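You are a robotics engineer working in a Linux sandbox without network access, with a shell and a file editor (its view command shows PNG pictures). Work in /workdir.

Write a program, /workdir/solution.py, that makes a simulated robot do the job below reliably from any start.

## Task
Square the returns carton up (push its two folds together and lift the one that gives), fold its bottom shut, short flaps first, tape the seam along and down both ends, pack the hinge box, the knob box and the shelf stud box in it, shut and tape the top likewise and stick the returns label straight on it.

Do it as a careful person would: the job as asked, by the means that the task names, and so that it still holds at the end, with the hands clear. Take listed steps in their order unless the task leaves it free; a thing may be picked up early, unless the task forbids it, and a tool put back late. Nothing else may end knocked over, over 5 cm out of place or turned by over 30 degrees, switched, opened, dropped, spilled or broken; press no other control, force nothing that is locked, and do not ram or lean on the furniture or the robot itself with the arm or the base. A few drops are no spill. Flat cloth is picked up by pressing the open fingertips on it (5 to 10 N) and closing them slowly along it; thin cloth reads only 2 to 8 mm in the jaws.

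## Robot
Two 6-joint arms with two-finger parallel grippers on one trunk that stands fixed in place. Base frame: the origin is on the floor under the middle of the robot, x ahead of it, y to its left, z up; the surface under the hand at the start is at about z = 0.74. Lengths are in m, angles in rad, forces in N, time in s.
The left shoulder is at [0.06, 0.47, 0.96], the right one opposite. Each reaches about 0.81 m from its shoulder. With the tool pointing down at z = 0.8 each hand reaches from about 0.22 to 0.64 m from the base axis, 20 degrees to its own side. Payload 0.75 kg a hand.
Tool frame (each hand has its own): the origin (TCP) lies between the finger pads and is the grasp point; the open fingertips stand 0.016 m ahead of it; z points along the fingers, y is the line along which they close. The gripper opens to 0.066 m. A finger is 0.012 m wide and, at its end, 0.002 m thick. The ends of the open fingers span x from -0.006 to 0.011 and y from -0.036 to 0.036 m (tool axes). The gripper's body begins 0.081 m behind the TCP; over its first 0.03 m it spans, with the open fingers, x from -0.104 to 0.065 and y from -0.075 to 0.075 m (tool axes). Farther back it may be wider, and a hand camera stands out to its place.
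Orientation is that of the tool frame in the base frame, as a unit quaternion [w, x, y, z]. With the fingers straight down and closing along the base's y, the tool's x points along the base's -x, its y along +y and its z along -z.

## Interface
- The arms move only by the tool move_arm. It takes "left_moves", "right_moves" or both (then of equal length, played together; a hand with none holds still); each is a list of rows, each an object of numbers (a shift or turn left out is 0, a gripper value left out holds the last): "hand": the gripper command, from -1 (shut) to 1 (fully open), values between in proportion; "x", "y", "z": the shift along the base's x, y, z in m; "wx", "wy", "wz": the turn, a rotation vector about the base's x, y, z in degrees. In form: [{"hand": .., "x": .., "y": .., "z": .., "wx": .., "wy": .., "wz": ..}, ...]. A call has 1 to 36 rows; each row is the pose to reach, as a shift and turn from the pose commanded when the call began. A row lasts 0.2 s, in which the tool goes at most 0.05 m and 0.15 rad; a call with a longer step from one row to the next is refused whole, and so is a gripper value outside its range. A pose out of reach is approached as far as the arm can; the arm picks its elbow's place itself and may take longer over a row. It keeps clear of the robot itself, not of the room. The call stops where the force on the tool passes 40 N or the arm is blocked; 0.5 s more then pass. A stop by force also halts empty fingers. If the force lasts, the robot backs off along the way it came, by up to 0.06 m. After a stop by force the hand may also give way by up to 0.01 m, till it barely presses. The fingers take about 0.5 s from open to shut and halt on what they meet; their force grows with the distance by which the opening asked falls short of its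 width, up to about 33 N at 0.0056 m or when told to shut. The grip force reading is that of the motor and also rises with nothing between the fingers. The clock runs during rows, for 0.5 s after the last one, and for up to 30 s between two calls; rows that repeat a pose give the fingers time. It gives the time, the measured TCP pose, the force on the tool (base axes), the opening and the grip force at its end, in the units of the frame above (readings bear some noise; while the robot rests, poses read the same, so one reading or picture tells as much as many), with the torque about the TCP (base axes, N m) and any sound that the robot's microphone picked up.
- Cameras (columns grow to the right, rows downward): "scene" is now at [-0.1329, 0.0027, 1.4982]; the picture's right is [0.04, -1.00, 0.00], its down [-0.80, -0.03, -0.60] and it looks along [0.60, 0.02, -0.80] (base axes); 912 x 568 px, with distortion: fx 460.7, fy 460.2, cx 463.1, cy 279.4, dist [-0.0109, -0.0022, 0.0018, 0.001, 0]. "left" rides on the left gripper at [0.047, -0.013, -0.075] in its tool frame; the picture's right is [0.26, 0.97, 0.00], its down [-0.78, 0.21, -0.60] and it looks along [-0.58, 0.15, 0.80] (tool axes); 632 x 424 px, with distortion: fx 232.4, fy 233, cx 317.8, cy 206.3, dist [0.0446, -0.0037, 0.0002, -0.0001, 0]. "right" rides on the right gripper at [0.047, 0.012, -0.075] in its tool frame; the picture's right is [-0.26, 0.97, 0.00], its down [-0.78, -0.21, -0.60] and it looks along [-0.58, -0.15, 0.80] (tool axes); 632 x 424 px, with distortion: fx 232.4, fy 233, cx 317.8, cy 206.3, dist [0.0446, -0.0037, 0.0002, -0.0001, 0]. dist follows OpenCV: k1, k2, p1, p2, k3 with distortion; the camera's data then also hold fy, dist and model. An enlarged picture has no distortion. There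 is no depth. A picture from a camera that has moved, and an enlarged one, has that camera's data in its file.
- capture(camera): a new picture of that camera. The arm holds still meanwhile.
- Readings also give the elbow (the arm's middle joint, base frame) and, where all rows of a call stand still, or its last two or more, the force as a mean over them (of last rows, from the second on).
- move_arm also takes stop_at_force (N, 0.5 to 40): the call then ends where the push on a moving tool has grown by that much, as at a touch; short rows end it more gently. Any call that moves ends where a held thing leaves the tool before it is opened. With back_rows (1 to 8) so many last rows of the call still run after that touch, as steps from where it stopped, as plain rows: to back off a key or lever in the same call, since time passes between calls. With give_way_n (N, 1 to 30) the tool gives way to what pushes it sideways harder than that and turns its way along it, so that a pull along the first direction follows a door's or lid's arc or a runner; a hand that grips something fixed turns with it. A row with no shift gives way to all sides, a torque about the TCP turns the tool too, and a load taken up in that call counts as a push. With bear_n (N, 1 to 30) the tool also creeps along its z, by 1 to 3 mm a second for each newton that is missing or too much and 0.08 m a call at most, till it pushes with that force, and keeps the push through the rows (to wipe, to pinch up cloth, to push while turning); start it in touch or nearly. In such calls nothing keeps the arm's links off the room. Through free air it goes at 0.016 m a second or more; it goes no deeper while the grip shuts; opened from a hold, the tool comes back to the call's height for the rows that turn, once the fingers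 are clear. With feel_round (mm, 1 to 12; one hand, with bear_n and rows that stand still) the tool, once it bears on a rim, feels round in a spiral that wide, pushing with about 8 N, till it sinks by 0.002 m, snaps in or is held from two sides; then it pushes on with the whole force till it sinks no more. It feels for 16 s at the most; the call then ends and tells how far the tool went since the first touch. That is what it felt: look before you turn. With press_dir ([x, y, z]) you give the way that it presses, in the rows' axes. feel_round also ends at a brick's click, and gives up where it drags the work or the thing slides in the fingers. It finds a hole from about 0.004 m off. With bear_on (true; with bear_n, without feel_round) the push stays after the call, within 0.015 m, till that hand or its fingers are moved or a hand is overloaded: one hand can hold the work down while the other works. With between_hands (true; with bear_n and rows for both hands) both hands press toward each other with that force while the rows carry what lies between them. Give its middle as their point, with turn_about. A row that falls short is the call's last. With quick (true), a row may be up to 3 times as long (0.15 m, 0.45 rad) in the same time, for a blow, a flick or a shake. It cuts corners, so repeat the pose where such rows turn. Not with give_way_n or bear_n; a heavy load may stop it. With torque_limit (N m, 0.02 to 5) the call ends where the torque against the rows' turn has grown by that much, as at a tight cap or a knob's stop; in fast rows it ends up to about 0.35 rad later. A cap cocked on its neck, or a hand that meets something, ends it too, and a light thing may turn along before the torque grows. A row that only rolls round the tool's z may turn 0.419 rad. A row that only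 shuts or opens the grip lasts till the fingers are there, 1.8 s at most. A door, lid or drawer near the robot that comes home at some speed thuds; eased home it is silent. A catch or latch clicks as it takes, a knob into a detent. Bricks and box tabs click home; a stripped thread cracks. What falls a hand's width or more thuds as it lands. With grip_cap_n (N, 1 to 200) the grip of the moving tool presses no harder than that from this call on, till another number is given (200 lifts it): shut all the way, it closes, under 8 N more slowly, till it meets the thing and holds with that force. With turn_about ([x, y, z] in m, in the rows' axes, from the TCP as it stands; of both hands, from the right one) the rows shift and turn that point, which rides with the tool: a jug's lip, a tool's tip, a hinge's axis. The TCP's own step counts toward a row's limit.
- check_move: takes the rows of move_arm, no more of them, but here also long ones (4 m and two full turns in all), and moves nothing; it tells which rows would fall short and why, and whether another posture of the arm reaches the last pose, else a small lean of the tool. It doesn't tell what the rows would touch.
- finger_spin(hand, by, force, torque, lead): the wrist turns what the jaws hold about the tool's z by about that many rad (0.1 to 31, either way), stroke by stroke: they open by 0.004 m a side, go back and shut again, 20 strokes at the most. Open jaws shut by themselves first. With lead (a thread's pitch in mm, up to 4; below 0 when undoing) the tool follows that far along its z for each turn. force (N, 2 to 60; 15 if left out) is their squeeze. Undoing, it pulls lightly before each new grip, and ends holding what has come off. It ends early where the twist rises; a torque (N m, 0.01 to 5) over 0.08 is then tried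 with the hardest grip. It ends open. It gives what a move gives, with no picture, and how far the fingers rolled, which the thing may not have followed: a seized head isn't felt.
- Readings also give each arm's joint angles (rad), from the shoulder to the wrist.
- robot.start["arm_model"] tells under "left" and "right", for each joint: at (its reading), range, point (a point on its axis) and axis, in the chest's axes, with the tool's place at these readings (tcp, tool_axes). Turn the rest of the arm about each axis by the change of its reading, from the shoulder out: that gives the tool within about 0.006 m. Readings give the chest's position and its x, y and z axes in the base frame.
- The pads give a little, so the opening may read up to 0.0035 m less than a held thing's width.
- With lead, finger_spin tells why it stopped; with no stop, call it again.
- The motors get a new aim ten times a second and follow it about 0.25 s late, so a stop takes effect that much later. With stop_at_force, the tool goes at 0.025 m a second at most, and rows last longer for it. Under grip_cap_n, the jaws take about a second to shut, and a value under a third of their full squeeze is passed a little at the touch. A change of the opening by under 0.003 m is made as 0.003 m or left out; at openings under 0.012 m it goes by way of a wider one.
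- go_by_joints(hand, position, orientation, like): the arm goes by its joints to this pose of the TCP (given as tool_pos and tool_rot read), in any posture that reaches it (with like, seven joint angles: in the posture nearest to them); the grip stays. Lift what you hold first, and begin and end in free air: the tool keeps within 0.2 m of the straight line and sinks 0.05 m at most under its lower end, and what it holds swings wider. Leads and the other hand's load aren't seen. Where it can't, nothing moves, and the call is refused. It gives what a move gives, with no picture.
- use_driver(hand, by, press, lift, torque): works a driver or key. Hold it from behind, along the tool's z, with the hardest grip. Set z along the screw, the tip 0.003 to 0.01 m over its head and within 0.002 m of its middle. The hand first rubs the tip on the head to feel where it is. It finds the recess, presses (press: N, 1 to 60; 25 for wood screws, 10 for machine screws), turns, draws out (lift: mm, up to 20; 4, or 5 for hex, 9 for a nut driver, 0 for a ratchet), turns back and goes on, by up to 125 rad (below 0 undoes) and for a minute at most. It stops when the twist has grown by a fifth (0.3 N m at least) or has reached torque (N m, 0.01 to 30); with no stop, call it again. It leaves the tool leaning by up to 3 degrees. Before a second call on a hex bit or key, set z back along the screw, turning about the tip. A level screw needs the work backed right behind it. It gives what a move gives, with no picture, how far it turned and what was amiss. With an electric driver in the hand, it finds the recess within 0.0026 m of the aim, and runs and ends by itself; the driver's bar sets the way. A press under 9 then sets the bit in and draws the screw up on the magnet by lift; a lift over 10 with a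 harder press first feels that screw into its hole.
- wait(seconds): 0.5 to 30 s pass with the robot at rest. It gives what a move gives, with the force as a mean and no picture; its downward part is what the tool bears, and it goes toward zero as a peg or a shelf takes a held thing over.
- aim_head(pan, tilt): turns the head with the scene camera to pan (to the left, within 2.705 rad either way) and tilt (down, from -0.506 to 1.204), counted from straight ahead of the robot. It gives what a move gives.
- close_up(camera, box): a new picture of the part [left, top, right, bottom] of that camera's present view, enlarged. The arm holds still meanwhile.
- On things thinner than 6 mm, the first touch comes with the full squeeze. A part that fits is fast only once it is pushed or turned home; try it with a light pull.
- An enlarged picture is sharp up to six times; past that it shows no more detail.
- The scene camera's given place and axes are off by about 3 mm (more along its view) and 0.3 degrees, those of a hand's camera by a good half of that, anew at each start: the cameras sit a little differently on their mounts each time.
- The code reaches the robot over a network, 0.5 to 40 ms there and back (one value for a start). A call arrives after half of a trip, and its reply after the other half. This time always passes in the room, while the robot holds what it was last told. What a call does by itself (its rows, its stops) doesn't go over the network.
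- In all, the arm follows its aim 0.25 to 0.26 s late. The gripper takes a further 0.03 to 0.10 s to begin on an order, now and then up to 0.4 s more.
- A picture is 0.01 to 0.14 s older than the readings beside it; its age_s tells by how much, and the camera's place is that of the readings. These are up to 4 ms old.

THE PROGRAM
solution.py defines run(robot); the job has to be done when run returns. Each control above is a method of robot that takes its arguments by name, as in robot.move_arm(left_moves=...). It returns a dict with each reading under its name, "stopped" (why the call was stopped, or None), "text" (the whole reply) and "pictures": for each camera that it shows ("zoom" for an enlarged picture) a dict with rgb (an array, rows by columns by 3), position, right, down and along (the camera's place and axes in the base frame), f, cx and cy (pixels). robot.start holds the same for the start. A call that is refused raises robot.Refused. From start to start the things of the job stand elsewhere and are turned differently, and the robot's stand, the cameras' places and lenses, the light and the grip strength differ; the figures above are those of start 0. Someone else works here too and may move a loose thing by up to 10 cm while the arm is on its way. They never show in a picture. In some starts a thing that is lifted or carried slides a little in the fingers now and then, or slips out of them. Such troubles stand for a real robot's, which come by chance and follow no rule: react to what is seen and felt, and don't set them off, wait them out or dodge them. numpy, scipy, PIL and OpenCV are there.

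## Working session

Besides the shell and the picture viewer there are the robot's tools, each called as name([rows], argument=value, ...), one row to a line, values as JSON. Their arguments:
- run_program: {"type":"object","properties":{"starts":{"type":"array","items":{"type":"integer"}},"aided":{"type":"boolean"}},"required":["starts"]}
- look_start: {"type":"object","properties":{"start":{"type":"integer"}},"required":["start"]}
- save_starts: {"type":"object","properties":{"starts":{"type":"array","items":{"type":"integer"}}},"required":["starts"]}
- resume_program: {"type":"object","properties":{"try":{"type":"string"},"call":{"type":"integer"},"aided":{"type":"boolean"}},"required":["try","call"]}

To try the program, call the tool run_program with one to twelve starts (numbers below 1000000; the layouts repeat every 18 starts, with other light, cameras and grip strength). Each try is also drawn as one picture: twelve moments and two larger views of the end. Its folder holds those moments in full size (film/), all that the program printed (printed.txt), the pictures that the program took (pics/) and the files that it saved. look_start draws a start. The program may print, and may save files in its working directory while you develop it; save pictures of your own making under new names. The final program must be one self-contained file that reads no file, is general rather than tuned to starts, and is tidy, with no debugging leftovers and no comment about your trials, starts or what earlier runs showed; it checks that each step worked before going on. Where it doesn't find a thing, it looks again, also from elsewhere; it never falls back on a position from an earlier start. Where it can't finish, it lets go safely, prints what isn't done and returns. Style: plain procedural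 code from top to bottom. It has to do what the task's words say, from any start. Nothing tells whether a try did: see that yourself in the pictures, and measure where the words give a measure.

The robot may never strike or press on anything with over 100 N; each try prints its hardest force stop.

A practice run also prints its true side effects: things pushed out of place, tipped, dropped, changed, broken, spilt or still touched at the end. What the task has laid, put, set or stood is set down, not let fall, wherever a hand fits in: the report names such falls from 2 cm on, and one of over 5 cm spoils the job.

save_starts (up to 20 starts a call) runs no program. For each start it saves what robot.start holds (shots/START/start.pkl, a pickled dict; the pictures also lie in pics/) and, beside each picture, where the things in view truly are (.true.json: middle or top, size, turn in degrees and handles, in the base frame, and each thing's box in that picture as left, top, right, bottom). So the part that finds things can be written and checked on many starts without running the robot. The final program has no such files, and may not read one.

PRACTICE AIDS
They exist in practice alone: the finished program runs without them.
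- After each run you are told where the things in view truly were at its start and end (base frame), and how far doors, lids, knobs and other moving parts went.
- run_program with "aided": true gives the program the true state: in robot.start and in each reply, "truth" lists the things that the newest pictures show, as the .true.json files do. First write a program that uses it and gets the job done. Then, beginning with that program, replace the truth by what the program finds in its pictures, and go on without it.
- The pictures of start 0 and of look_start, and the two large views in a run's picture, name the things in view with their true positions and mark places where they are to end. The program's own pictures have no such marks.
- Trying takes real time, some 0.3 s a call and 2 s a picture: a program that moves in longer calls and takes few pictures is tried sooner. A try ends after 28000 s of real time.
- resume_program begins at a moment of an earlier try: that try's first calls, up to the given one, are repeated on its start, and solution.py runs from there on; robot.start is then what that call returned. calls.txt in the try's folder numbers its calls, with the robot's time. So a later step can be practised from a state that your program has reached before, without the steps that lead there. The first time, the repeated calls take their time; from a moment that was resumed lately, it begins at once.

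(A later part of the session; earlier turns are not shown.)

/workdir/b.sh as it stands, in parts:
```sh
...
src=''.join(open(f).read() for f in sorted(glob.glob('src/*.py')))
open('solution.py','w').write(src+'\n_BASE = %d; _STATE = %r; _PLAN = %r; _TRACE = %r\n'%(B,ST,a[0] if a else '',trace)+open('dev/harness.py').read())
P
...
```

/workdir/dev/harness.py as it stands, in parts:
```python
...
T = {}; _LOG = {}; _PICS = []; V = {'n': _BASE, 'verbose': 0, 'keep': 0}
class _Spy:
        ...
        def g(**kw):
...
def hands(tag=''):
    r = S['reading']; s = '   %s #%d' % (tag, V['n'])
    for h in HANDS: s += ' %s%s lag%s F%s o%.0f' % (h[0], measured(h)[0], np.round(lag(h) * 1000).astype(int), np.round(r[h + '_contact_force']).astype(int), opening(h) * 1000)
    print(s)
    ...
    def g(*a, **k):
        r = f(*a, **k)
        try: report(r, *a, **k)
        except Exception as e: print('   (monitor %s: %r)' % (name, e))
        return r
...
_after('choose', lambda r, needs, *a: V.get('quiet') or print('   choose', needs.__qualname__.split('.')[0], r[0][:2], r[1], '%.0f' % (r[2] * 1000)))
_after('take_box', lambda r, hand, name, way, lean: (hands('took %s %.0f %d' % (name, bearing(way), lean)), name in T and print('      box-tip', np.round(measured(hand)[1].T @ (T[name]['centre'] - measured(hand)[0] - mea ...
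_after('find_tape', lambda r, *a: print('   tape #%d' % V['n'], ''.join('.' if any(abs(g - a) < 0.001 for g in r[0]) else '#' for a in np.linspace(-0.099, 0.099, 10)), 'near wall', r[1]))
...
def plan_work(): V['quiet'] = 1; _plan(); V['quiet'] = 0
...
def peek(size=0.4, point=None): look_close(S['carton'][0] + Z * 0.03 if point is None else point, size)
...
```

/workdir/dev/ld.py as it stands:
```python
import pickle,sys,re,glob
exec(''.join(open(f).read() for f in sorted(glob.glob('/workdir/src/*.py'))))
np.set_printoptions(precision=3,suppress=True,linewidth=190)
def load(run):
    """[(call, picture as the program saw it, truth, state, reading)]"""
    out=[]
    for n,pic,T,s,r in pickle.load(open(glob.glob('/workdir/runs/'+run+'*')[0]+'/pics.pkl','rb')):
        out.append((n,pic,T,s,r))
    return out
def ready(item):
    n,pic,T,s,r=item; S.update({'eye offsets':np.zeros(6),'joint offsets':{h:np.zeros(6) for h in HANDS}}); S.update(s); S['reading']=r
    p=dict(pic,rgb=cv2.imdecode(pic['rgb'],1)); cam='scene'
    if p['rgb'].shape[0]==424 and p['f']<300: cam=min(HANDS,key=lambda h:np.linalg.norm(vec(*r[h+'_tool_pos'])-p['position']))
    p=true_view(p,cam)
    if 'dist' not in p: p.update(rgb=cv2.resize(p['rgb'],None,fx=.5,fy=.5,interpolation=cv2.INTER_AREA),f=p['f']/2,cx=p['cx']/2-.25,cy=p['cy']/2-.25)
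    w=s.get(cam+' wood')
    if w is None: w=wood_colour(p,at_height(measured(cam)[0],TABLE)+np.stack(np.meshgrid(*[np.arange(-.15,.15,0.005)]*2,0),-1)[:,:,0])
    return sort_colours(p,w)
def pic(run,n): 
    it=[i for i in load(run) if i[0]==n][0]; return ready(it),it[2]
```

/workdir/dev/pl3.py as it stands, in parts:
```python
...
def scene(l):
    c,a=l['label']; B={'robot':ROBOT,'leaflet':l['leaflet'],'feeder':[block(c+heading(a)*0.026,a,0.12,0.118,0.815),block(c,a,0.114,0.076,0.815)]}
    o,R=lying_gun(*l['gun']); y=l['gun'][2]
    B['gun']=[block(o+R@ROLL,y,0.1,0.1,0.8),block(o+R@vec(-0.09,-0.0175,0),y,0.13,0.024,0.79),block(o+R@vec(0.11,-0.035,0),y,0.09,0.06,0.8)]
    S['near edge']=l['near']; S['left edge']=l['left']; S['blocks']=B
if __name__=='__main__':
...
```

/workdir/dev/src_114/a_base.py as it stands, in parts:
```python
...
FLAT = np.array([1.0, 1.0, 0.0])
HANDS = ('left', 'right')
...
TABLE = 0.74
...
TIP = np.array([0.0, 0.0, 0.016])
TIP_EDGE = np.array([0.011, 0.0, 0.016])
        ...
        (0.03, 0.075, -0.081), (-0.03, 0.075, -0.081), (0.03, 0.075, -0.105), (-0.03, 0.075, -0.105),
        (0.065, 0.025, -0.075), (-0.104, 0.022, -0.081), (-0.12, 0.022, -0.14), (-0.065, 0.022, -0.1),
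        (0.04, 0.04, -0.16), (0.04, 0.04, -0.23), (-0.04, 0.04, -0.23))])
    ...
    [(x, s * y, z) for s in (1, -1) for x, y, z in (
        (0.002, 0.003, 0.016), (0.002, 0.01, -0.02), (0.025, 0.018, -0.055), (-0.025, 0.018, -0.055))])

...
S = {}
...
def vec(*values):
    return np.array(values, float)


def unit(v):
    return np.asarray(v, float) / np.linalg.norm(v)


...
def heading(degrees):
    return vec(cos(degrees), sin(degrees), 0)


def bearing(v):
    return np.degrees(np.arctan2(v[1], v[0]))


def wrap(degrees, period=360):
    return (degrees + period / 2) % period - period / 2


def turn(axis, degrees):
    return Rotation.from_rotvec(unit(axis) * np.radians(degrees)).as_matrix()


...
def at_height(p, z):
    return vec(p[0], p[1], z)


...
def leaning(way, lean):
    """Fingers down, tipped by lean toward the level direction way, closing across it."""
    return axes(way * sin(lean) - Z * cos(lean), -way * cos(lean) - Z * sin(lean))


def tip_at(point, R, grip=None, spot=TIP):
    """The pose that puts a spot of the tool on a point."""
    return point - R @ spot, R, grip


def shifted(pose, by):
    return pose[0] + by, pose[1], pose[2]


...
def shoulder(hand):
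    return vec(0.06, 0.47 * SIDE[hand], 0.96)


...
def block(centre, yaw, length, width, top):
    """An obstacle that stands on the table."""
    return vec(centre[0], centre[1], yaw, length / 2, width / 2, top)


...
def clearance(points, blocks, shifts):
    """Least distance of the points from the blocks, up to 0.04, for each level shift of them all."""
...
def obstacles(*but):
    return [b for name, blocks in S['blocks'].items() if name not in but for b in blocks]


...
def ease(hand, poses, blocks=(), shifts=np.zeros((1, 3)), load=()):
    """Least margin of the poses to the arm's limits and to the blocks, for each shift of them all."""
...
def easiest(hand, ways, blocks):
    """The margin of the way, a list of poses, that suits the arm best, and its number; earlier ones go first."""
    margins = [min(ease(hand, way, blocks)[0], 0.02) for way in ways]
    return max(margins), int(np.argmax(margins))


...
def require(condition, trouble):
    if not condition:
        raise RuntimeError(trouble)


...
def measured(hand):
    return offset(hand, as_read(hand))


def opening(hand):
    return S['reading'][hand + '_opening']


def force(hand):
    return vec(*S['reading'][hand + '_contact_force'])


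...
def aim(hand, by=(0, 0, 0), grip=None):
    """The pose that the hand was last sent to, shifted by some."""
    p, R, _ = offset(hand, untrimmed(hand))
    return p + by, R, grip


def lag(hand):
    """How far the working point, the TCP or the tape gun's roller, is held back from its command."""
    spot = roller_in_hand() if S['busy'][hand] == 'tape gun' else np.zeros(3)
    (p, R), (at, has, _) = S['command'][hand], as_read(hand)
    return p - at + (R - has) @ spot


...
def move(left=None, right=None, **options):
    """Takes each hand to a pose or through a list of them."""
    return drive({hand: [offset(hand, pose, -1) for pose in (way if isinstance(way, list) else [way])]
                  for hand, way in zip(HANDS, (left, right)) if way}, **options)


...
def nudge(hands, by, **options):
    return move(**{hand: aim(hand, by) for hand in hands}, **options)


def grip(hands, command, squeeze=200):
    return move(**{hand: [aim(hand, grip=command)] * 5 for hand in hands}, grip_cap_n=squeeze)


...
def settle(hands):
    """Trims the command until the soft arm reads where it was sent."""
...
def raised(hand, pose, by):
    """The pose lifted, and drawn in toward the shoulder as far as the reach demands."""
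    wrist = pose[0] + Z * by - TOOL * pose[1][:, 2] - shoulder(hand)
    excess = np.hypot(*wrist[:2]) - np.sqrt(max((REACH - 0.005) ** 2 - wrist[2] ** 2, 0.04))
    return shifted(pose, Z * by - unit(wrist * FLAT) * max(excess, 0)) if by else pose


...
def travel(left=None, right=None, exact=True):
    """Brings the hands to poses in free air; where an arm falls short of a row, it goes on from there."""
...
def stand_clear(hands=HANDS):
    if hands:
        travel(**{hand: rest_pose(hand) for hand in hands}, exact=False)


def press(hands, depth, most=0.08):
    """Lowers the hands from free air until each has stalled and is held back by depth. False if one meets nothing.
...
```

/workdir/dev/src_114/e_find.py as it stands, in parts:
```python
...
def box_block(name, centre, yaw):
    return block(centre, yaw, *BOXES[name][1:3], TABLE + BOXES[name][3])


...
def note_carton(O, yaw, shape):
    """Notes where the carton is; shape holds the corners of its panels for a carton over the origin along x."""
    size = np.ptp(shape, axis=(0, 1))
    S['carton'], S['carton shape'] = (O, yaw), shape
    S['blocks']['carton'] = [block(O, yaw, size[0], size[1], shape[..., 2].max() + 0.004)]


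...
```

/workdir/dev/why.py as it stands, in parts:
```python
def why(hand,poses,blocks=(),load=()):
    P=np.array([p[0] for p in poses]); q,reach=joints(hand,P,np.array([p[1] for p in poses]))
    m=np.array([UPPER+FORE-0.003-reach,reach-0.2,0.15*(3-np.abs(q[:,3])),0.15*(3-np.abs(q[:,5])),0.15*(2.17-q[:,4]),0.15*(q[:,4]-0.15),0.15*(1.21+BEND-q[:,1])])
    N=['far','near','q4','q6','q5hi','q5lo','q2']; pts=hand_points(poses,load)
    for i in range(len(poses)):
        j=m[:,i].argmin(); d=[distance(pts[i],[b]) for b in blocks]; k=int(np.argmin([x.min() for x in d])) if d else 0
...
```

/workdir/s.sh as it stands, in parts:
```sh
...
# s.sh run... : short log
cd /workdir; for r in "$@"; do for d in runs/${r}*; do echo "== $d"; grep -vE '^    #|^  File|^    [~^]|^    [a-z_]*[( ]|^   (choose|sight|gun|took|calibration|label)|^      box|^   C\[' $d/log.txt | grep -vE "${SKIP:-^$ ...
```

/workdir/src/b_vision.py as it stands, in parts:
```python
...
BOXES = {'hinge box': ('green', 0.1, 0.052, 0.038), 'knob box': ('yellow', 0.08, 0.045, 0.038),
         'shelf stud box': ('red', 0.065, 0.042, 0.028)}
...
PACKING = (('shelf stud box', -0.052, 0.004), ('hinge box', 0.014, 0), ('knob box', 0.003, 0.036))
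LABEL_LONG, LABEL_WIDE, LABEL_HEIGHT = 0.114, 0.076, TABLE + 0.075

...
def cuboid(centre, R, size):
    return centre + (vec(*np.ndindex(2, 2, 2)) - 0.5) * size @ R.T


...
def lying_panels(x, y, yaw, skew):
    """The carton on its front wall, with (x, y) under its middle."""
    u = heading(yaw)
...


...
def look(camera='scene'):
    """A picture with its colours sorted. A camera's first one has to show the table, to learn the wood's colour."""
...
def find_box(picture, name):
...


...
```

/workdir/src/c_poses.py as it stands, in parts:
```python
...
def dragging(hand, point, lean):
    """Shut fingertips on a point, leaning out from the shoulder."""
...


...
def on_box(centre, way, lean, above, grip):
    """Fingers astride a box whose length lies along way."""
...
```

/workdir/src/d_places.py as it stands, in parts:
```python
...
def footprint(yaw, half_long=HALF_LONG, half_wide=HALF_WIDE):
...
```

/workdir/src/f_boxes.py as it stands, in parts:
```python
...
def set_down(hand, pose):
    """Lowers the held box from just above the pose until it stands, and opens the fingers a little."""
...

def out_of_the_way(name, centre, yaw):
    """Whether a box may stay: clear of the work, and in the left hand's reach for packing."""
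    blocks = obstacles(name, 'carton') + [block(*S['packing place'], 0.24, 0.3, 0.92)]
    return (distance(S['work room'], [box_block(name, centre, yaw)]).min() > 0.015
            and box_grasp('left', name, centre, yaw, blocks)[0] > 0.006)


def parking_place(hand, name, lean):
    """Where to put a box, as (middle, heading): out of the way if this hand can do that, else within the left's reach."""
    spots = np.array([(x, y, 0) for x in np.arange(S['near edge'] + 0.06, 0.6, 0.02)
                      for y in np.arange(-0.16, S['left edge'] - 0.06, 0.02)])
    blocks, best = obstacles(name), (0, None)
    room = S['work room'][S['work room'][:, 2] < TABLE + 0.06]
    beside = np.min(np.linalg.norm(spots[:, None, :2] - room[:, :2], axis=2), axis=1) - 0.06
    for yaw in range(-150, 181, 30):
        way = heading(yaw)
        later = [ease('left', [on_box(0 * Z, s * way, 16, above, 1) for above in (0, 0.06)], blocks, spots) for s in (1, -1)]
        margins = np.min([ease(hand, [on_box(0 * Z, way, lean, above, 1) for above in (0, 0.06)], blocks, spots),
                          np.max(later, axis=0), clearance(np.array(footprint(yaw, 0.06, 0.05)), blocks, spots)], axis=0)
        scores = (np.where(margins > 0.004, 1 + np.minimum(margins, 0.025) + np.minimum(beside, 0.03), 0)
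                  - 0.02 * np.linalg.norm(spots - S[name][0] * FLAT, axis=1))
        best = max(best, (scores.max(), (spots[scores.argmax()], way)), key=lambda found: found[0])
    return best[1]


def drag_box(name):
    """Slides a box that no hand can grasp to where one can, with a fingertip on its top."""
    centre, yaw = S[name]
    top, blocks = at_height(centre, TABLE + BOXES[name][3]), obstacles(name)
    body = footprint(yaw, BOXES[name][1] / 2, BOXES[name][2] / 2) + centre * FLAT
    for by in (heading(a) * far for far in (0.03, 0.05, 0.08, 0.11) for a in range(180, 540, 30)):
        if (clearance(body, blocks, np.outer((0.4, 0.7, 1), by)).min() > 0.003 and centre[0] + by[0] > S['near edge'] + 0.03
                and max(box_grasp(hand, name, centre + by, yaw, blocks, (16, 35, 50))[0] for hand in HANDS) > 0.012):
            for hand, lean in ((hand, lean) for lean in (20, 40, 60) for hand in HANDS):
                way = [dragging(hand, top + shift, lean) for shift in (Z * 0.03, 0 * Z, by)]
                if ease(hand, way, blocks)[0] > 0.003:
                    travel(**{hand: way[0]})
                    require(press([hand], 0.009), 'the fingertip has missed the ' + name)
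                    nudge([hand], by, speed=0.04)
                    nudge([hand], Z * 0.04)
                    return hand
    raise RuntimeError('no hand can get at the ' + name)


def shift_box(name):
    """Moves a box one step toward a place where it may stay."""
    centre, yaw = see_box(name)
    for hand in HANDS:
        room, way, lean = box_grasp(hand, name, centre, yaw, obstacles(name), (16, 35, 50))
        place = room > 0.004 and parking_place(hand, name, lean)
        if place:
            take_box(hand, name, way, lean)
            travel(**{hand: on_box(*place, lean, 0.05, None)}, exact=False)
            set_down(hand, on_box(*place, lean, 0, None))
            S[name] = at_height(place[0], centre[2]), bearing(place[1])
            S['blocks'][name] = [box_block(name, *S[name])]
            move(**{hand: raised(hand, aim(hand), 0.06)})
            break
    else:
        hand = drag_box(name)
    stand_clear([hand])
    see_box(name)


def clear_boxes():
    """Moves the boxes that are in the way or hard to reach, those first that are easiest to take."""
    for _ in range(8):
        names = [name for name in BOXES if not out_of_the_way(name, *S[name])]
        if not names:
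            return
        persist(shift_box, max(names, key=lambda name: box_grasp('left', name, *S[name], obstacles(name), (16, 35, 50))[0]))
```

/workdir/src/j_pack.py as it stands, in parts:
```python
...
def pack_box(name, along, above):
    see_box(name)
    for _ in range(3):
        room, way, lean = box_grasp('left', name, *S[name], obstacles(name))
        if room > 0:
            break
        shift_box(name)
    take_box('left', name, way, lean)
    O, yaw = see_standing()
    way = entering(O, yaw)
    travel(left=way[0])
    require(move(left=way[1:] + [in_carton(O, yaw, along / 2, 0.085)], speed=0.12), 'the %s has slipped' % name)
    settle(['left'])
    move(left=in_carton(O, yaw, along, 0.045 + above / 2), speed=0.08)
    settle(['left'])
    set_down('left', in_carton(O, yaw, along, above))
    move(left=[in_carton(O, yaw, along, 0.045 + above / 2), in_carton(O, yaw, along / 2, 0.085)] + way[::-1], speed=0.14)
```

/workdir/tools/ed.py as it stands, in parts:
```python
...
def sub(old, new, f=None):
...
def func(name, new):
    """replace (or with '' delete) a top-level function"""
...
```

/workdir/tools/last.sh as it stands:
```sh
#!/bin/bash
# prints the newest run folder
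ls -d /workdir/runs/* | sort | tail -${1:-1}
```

```bash
cd /workdir && python3 dev/pl3.py; python3 - <<'P'
import pickle
L=pickle.load(open('/workdir/dev/layouts.pkl','rb')); print(L[4].keys()); print({k:v for k,v in L[4].items() if k!='leaflet'})
P
nproc
```

```text
dict_keys(['near', 'left', 'leaflet', 'gun', 'flat', 'label', 'boxes'])
{'near': np.float64(0.2850000000000001), 'left': np.float64(0.5050000000000014), 'gun': (0.517, -0.514, 7.0, 1), 'flat': array([  0.43054859,  -0.2294872 , -90.93449988]), 'label': (array([0.605, 0.189, 0.815]), -16.0), 'boxes': {'hinge box': (array([0.503, 0.21 , 0.759]), -86.0), 'knob box': (array([0.385, 0.104, 0.759]), 10.0), 'shelf stud box': (array([0.616, 0.061, 0.754]), 2.0)}}
2Traceback (most recent call last):
  File "/workdir/dev/pl3.py", line 15, in <module>
    here,yaw,m=choose(needs,yaws,here,obstacles()); s+=' %s %2.0f,%3.0f,%d:%2.0f'%(n,here[0]*100,here[1]*100,yaw,m*1000)
               ~~~~~~^^^^^^^^^^^^^^^^^^^^^^^^^^^^^
  File "<string>", line 1210, in choose
  File "<string>", line 1201, in margin
  File "<string>", line 1176, in needs
  File "<string>", line 1167, in needs
  File "<string>", line 1040, in taping
  File "<string>", line 1014, in holding_gun
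  File "<string>", line 999, in gun_in_hand
KeyError: 'gun in hand'
```

```bash
cd /workdir && sed -i "s/S\['near edge'\]=l\['near'\];/S['gun in hand']=GUN_AS_TAKEN; S['near edge']=l['near'];/" dev/pl3.py && python3 dev/pl3.py; cat dev/why.py
```

```text
 0 sq 37,-21,-90:33 st 36,-21,-90:27 sh 35, -9,-90:25 tO 39, -6,0:27 B 39, -6,-20:31 tB 39, -5,0:24 P 36, -4,10:23 tU 44,  0,0:16 T 44,  0,-20:40 L 44,  0,-20:39 3.7s
 1 sq 39,-19,-90:26 st 39,-19,-90:29 sh 35, -9,-90:25 tO 39, -6,0:27 B 39, -6,-20:31 tB 39, -5,0:24 P 36, -4,10:23 tU 43,  0,0:15 T 40,  0,-20:28 L 41,  0,-20:28 3.0s
 2 sq 41, -9,-90:25 st 41, -9,-90:25 sh 42, -5,-90:25 tO 44,  0,0:23 B 44,  0,-20:30 tB 43,  0,0:18 P 43,  1,-10:13 tU 44,  0,0:18 T 44,  0,-20:40 L 44,  0,-20:39 2.4s
 3 sq 35, -3,-80: 8 st 35, -3,-90:28 sh 35, -3,-90:25 tO 39, -3,0:28 B 39, -4,-20:26 tB 40, -3,0:26 P 34,  0,10:15 tU 41,  0,0:11 T 39,  0,-20:31 L 41,  0,-20:28 2.7s
 4 sq 39,-19,-90:33 st 40,-18,-90:25 sh 41, -6,-90:25 tO 43, -2,0:25 B 43, -2,-20:30 tB 42, -1,0:20 P 43,  1,-10:13 tU 44,  0,0:18 T 44,  0,-20:40 L 44,  0,-20:39 3.1s
 5 sq 43,-19,-90:26 st 41,-18,-90:26 sh 41, -6,-90:25 tO 43, -2,0:25 B 43, -2,-20:30 tB 42, -1,0:20 P 43,  1,-10:13 tU 43,  0,0:15 T 43,  0,-20:38 L 43,  0,-20:40 3.0s
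 6 sq 36, -3,-90:25 st 36, -4,-90:29 sh 37, -4,-90:30 tO 39, -4,0:28 B 39, -4,-20:26 tB 40, -3,0:26 P 43,  1,-10:13 tU 44,  0,0:18 T 44,  0,-20:40 L 44,  0,-20:39 2.9s
 7 sq 47,-21,-90:27 st 45,-15,-90:25 sh 46, -2,-90:30 tO 45, -2,0: 5 B 47, -4,-20:25 tB 45,  0,0: 1 P 43,  1,-10:13 tU 44,  0,0:18 T 44,  0,-20:25 L 44,  0,-20:25 2.6s
 8 sq 39,-21,-90:40 st 38,-20,-90:26 sh 37, -8,-90:26 tO 39, -6,0:27 B 39, -6,-20:31 tB 39, -5,0:24 P 36, -4,10:23 tU 42, -4,0: 9 T 42, -4,-20:35 L 42, -4,-20:38 2.4s
 9 sq 36,-30,-100: 9 st 34,-22,-90:25 sh 35, -9,-90:25 tO 36, -8,0:-6 B 35, -8,-20:10 tB 36,-10,0:12 P 33, -3,10: 4 tU 36,-13,0: 2 T 33,-13,-30: 7 L 38, -8,-30: 9 2.6s
10 sq 36,-20,-80:20 st 36,-20,-90:35 sh 35, -9,-90:25 tO 40, -8,0:21 B 40, -8,-20:39 tB 37, -8,0:22 P 36, -5,10:19 tU 40, -9,0: 4 T 40, -9,-20:34 L 41, -9,-20:28 2.9s
11 sq 39,-20,-90:28 st 38,-20,-90:26 sh 37, -8,-90:26 tO 39, -6,0:27 B 39, -6,-20:31 tB 39, -5,0:24 P 36, -4,10:23 tU 42, -3,0: 9 T 42, -3,-20:35 L 42, -3,-20:38 2.9s
12 sq 46,-27,-80:26 st 41,-18,-90:26 sh 41, -6,-90:25 tO 41, -9,0:10 B 43, -9,-20:30 tB 41, -6,0: 2 P 38, -5,0: 4 tU 40, -9,0: 4 T 40, -9,-20:30 L 41, -9,-20:28 2.8s
13 sq 36,-18,-80:20 st 36,-18,-90:40 sh 35, -9,-90:25 tO 40, -8,0:21 B 40, -8,-20:39 tB 36, -9,0:23 P 36, -5,10:19 tU 40, -9,0: 4 T 40, -9,-20:30 L 41, -9,-20:28 2.5s
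14 sq 36,-14,-80:20 st 36,-14,-90:40 sh 35, -9,-90:25 tO 39, -6,0:27 B 39, -6,-20:31 tB 39, -5,0:24 P 36, -4,10:23 tU 42, -3,0: 9 T 41, -3,-20:30 L 41, -3,-20:28 2.3s
15 sq 45, -9,-90:26 st 43,-11,-90:28 sh 41, -6,-90:25 tO 42, -4,0:25 B 42, -4,-20:25 tB 42,  0,0:25 P 43,  1,-10:13 tU 44,  0,0:18 T 44,  0,-20:40 L 44,  0,-20:39 2.6s
16 sq 33, -7,-90:20 st 35, -7,-90:30 sh 36, -7,-90:30 tO 39, -6,0:27 B 39, -6,-20:31 tB 39, -5,0:24 P 36, -4,10:23 tU 42, -5,0: 8 T 42, -5,-20:25 L 42, -5,-20:38 2.8s
17 sq 40,-23,-90:26 st 41,-18,-90:26 sh 42, -5,-90:29 tO 43, -2,0:25 B 43, -2,-20:25 tB 43,  0,0:18 P 43,  1,-10:13 tU 44,  0,0:18 T 44,  0,-20:40 L 44,  0,-20:39 2.7s
def why(hand,poses,blocks=(),load=()):
    P=np.array([p[0] for p in poses]); q,reach=joints(hand,P,np.array([p[1] for p in poses]))
    m=np.array([UPPER+FORE-0.003-reach,reach-0.2,0.15*(3-np.abs(q[:,3])),0.15*(3-np.abs(q[:,5])),0.15*(2.17-q[:,4]),0.15*(q[:,4]-0.15),0.15*(1.21+BEND-q[:,1])])
    N=['far','near','q4','q6','q5hi','q5lo','q2']; pts=hand_points(poses,load)
    for i in range(len(poses)):
        j=m[:,i].argmin(); d=[distance(pts[i],[b]) for b in blocks]; k=int(np.argmin([x.min() for x in d])) if d else 0
        print(hand,i,N[j],'%.0f'%(m[j,i]*1000),('block %d pt %d %.0f'%(k,d[k].argmin(),d[k].min()*1000)) if d else '')
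```

```bash
cd /workdir && grep -vE '^    #|^  File|^    [~^]|choose' runs/114_start4/log.txt | sed 's/  */ /g; s/ real=[0-9]*//; s/\. / /g; s/\.\]/]/g; s/\[ /[/g' | grep -vE "^ (gun|label|carton|box-tip)" | cut -c1-130 | tail -32
cat > dev/bx1.py <<'P'
exec(open('/workdir/dev/ld.py').read()+open('/workdir/dev/why.py').read())
S.update(pickle.loads(pickle.load(open('runs/114_start4/states.pkl','rb'))[158]))
name='shelf stud box'; c,yaw=S[name]; B=obstacles(name); print(c,yaw,[ (k,len(v)) for k,v in S['blocks'].items() if k!=name])
for hand in HANDS:
    for lean in (35,50):
        why(hand,[on_box(c,heading(yaw),lean,0,0.9)],B)
    for lean in (20,40,60):
        why(hand,[dragging(hand,at_height(c,0.768),lean)],B)
P
python3 dev/bx1.py
```

```text
 shelf stud box #13 [0.624 0.059] 3 err [8 -2] 0.7
 calibration eye [1 3 -15] [-0.2 -0 -0.2] [0.7 0 -0.4 -1.2 3.4 3.2] [-0.1 0.2 0.3 -0.2 0.7 1.9]
 hinge box #51 [0.5 0.209] -85 err [-3 -1] 1.1
 knob box #52 [0.382 0.103] 10 err [-3 -1] 0.4
 shelf stud box #53 [0.615 0.061] 2 err [-1 -0] 0.2
MARK 56 get_bearings t=56 
 knob box #57 [0.382 0.103] 11 err [-3 -1] 0.6
 took knob box 11 16 #67 l[0.382 0.11 0.801] lag[5 -10 17] F[0 0 -5] o44 r[0.285 -0.623 1.034] lag[-4 -2 -4] F[1 -1 1] o66
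 knob box #79 [0.342 0.262] 30 err [-5 -1] -0.3
MARK 79 shift_box t=91 
 knob box #80 [0.342 0.262] 30 err [-5 -1] -0.0
 took knob box 30 16 #88 l[0.343 0.268 0.811] lag[7 -6 5] F[0 0 -4] o44 r[0.285 -0.623 1.034] lag[-4 -2 -4] F[2 -1 0] o66
 knob box #102 [0.343 0.26 ] 29 err [-3 -1] -0.0
MARK 102 shift_box t=122 
 knob box #103 [0.343 0.26 ] 30 err [-3 -1] 0.9
 MOVED #104 knob box [67 -3 0] -1 hand 0.08
Trying again, because the knob box is not under the hand
 knob box #115 [0.414 0.257] 29 err [-3 -1] 0.6
 took knob box 29 16 #124 l[0.41 0.267 0.806] lag[7 -8 11] F[0 0 -4] o44 r[0.282 -0.623 1.036] lag[-1 -2 -6] F[3 -1 1] o66
 knob box #138 [0.381 0.299] 30 err [-4 -1] 0.0
MARK 138 shift_box t=168 
 hinge box #139 [0.5 0.21] -84 err [-3 -0] 1.5
 STOP #147 stopped in row 4 (left hand): the force on the tool passed its limit at 41 N (the readings are from after the stop); th
 took hinge box -84 35 #149 l[0.484 0.199 0.822] lag[5 -3 11] F[2 -1 -4] o51 r[0.282 -0.623 1.036] lag[0 0 0] F[0 1 -1] o66
 hinge box #158 [0.52 0.325] -61 err [-3 1] 1.2
MARK 158 shift_box t=193 
 shelf stud box #159 [0.614 0.061] 2 err [-2 -0] 0.4
Trying again, because no hand can get at the shelf stud box
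 shelf stud box #166 [0.614 0.061] 2 err [-2 -0] 0.2
Trying again, because no hand can get at the shelf stud box
 shelf stud box #173 [0.614 0.061] 2 err [-2 -0] 0.2
Stopped, because no hand can get at the shelf stud box Not done: clearing the table, squaring the carton up, folding its bottom sh
[0.615 0.061 0.754] 2.201277314726127 [('robot', 3), ('leaflet', 4), ('feeder', 2), ('gun', 3), ('carton', 1), ('knob box', 1), ('hinge box', 1)]
left 0 q2 -29 block 7 pt 0 9
left 0 q2 -2 block 7 pt 0 18
left 0 far -23 block 7 pt 4 22
left 0 q2 29 block 7 pt 4 2
left 0 q6 -21 block 7 pt 0 -15
right 0 far -89 block 7 pt 0 9
right 0 far -64 block 7 pt 0 18
right 0 far -101 block 7 pt 22 51
right 0 far -35 block 7 pt 22 52
right 0 q2 -10 block 12 pt 15 18
```

```bash
cd /workdir && cat > dev/fr2.py <<'P'
peek()
def drag(name,top,lean,roll=0,g=-1):
    c=vec(*T[name]["centre"]); hand="left" if "box" in name else "right"
    if hand=="right": c=c-Y*0.05
    way=unit((c-shoulder(hand))*FLAT); R=leaning(way,lean)
    if roll: R=turn(way,roll)@R
    pose=tip_at(at_height(c,top),R,g,TIP_EDGE if lean>5 else TIP)
    travel(**{hand:shifted(pose,Z*0.025)}); ok=press([hand],0.01); f=force(hand)[2]
    by=Y*0.04*V.setdefault("s",1); V["s"]*=-1
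    p0=measured(hand)[0]; nudge([hand],by,speed=0.04); p1=measured(hand)[0]
    c1=vec(*T[name]["centre"])-(Y*0.05 if hand=="right" else 0)
    print(name,"lean",lean,"roll",roll,"g",g,ok,"F%.0f hand %.0f thing %.0f"%(f,(p1-p0)[1]*1000,(c1-c)[1]*1000))
    nudge([hand],Z*0.04)
for lean in (0,12,20,35,50): drag("returns carton",0.748,lean)
drag("returns carton",0.748,0,25); drag("returns carton",0.748,0,25,1)
stand_clear(["right"])
for lean in (10,25,40): drag("hinge box",0.778,lean)
P
grep MARK runs/114_start0/log.txt | head -3 | cut -c1-60; ./b.sh -r 114_start0 $(grep "MARK.*get_bearings" runs/114_start0/log.txt | cut -d' ' -f2) "$(cat dev/fr2.py)"
```

```text
MARK 57 get_bearings t=57 real=73  
MARK 81 shift_box t=88 real=101  
MARK 98 shift_box t=108 real=118  
built
```

resume_program(try="114_start0", call=57, aided=true)

```text
start 0: the program ran to its end; ended at 113 s after 55 calls; force stops 0; side effects: none; picture: runs/126_start0/film.png
truly, at the start (base frame, m): returns carton middle [0.375, -0.132, 0.742], turned -90.0 degrees; hinge box middle [0.338, 0.208, 0.759], turned -56.0 degrees; returns carton inside top [0.331, -0.133, 0.818], turned -90.0 degrees; knob box middle [0.325, 0.058, 0.759], turned 24.0 degrees; shelf stud box middle [0.531, 0.038, 0.754], turned 117.0 degrees; returns label middle [0.523, 0.204, 0.815], turned -117.0 degrees; returns carton left wall middle [0.375, -0.097, 0.748], turned to 2.0 degrees (shut 90.0, open 0.0); returns carton left bottom flap middle [0.29, -0.098, 0.748], turned to 0.0 degrees (shut 90.0, open 0.0); returns carton front bottom flap middle [0.287, -0.133, 0.742], turned to 0.0 degrees (shut 90.0, open 0.0); label feeder middle [0.546, 0.193, 0.777], turned -117.0 degrees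; returns carton left top flap middle [0.46, -0.097, 0.748], turned to 0.0 degrees (shut 90.0, open 0.0); returns carton front top flap middle [0.464, -0.132, 0.742], turned to 0.0 degrees (shut 90.0, open 0.0); returns carton back wall middle [0.376, -0.282, 0.751], turned to 178.0 degrees (shut 90.0, open 0.0); returns carton back bottom flap middle [0.288, -0.283, 0.751], turned to 0.0 degrees (shut 90.0, open 0.0); returns carton back top flap middle [0.465, -0.282, 0.751], turned to 0.0 degrees (shut 90.0, open 0.0)
truly, at the end (base frame, m): returns carton middle [0.396, -0.122, 0.742], turned -89.0 degrees; hinge box middle [0.338, 0.208, 0.759], turned -56.0 degrees; returns carton inside top [0.352, -0.123, 0.818], turned -89.0 degrees; knob box middle [0.325, 0.058, 0.759], turned 24.0 degrees; shelf stud box middle [0.533, 0.04, 0.754], turned 120.0 degrees; returns label middle [0.523, 0.204, 0.815], turned -117.0 degrees; returns carton back wall middle [0.399, -0.272, 0.751], turned to 178.0 degrees (shut 90.0, open 0.0); returns carton back bottom flap middle [0.31, -0.274, 0.751], turned to 0.0 degrees (shut 90.0, open 0.0); returns carton back top flap middle [0.487, -0.271, 0.751], turned to 0.0 degrees (shut 90.0, open 0.0); returns carton left wall middle [0.396, -0.087, 0.748], turned to 2.0 degrees (shut 90.0, open 0.0); returns carton front bottom flap middle [0.307, -0.124, 0.742], turned to 0.0 degrees (shut 90.0, open 0.0); returns carton front top flap middle [0.485, -0.121, 0.742], turned to 0.0 degrees (shut 90.0, open 0.0); returns carton left bottom flap middle [0.311, -0.089, 0.748], turned to 0.0 degrees (shut 90.0, open 0.0); returns carton left top flap middle [0.48, -0.086, 0.748], turned to 0.0 degrees (shut 90.0, open 0.0); blue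 tape gun middle [0.5, -0.542, 0.769], turned 10.0 degrees; leaflet middle [0.803, -0.18, 0.873], turned -82.0 degrees
truly, parts that move: returns carton left wall turns from 90 (shut) to 0 (open) degrees: 2 at the start, 2 to 2 on the way, 2 at the end; returns carton left bottom flap turns from 90 (shut) to 0 (open) degrees: 0 at the start, 0 to 0 on the way, 0 at the end; returns carton front bottom flap turns from 90 (shut) to 0 (open) degrees: 0 at the start, 0 to 0 on the way, 0 at the end; returns carton left top flap turns from 90 (shut) to 0 (open) degrees: 0 at the start, 0 to 0 on the way, 0 at the end; returns carton front top flap turns from 90 (shut) to 0 (open) degrees: 0 at the start, 0 to 0 on the way, 0 at the end; returns carton back wall turns from 90 (shut) to 0 (open) degrees: 178 at the start, 178 to 178 on the way, 178 at the end; returns carton back bottom flap turns from 90 (shut) to 0 (open) degrees: 0 at the start, 0 to 0 on the way, 0 at the end; returns carton back top flap turns from 90 (shut) to 0 (open) degrees: 0 at the start, 0 to 0 on the way, 0 at the end
    raise RuntimeError(trouble)
RuntimeError: an arm falls short
```

```bash
cd /workdir && cut -c1-200 $(tools/last.sh)/log.txt | grep -v wrist
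```

```text
returns carton lean 0 roll 0 g -1 True F22 hand 34 thing 34
returns carton lean 12 roll 0 g -1 True F22 hand -24 thing -22
returns carton lean 20 roll 0 g -1 True F22 hand 32 thing 35
returns carton lean 35 roll 0 g -1 True F17 hand -25 thing -19
   SHORT #106 right hand out of reach, approached as far as the arm can: row 3 (row 3: the arm can't take that pose from this posture; short by 0.027 m and 0.087 rad)
   SHORT #108 right hand out of reach, approached as far as the arm can: row 1 (row 1: the arm can't take that pose from this posture; short by 0.039 m and 0.105 rad)
   SHORT #110 right hand out of reach, approached as far as the arm can: row 2 (row 2: the arm can't take that pose from this posture; short by 0.023 m and 0.105 rad)
    ~~~~^^^^^^^^^^^^^^^^^^
  File "<string>", line 14, in <module>
  File "<string>", line 8, in drag
  File "solution.py", line 420, in travel
    require(all(np.linalg.norm(measured(hand)[0] - goal[0]) < 0.025 for hand, goal in goals.items()), 'an arm falls short')
    ~~~~~~~^^^^^^^^^^^^^^^^^^^^^^^^^^^^^^^^^^^^^^^^^^^^^^^^^^^^^^^^^^^^^^^^^^^^^^^^^^^^^^^^^^^^^^^^^^^^^^^^^^^^^^^^^^^^^^^^
  File "solution.py", line 207, in require
    raise RuntimeError(trouble)
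RuntimeError: an arm falls short

   at error #111 l[0.283 0.623 1.033] lag[-2  1 -3] F[3 0 1] o66 r[ 0.389 -0.224  0.907] lag[0 1 2] F[0 0 0] o0
MARK 111 error t=113 real=38 O[ 0.397 -0.197  0.746] y-88.9 t[ 1.  0. -0.] th2.0 
```

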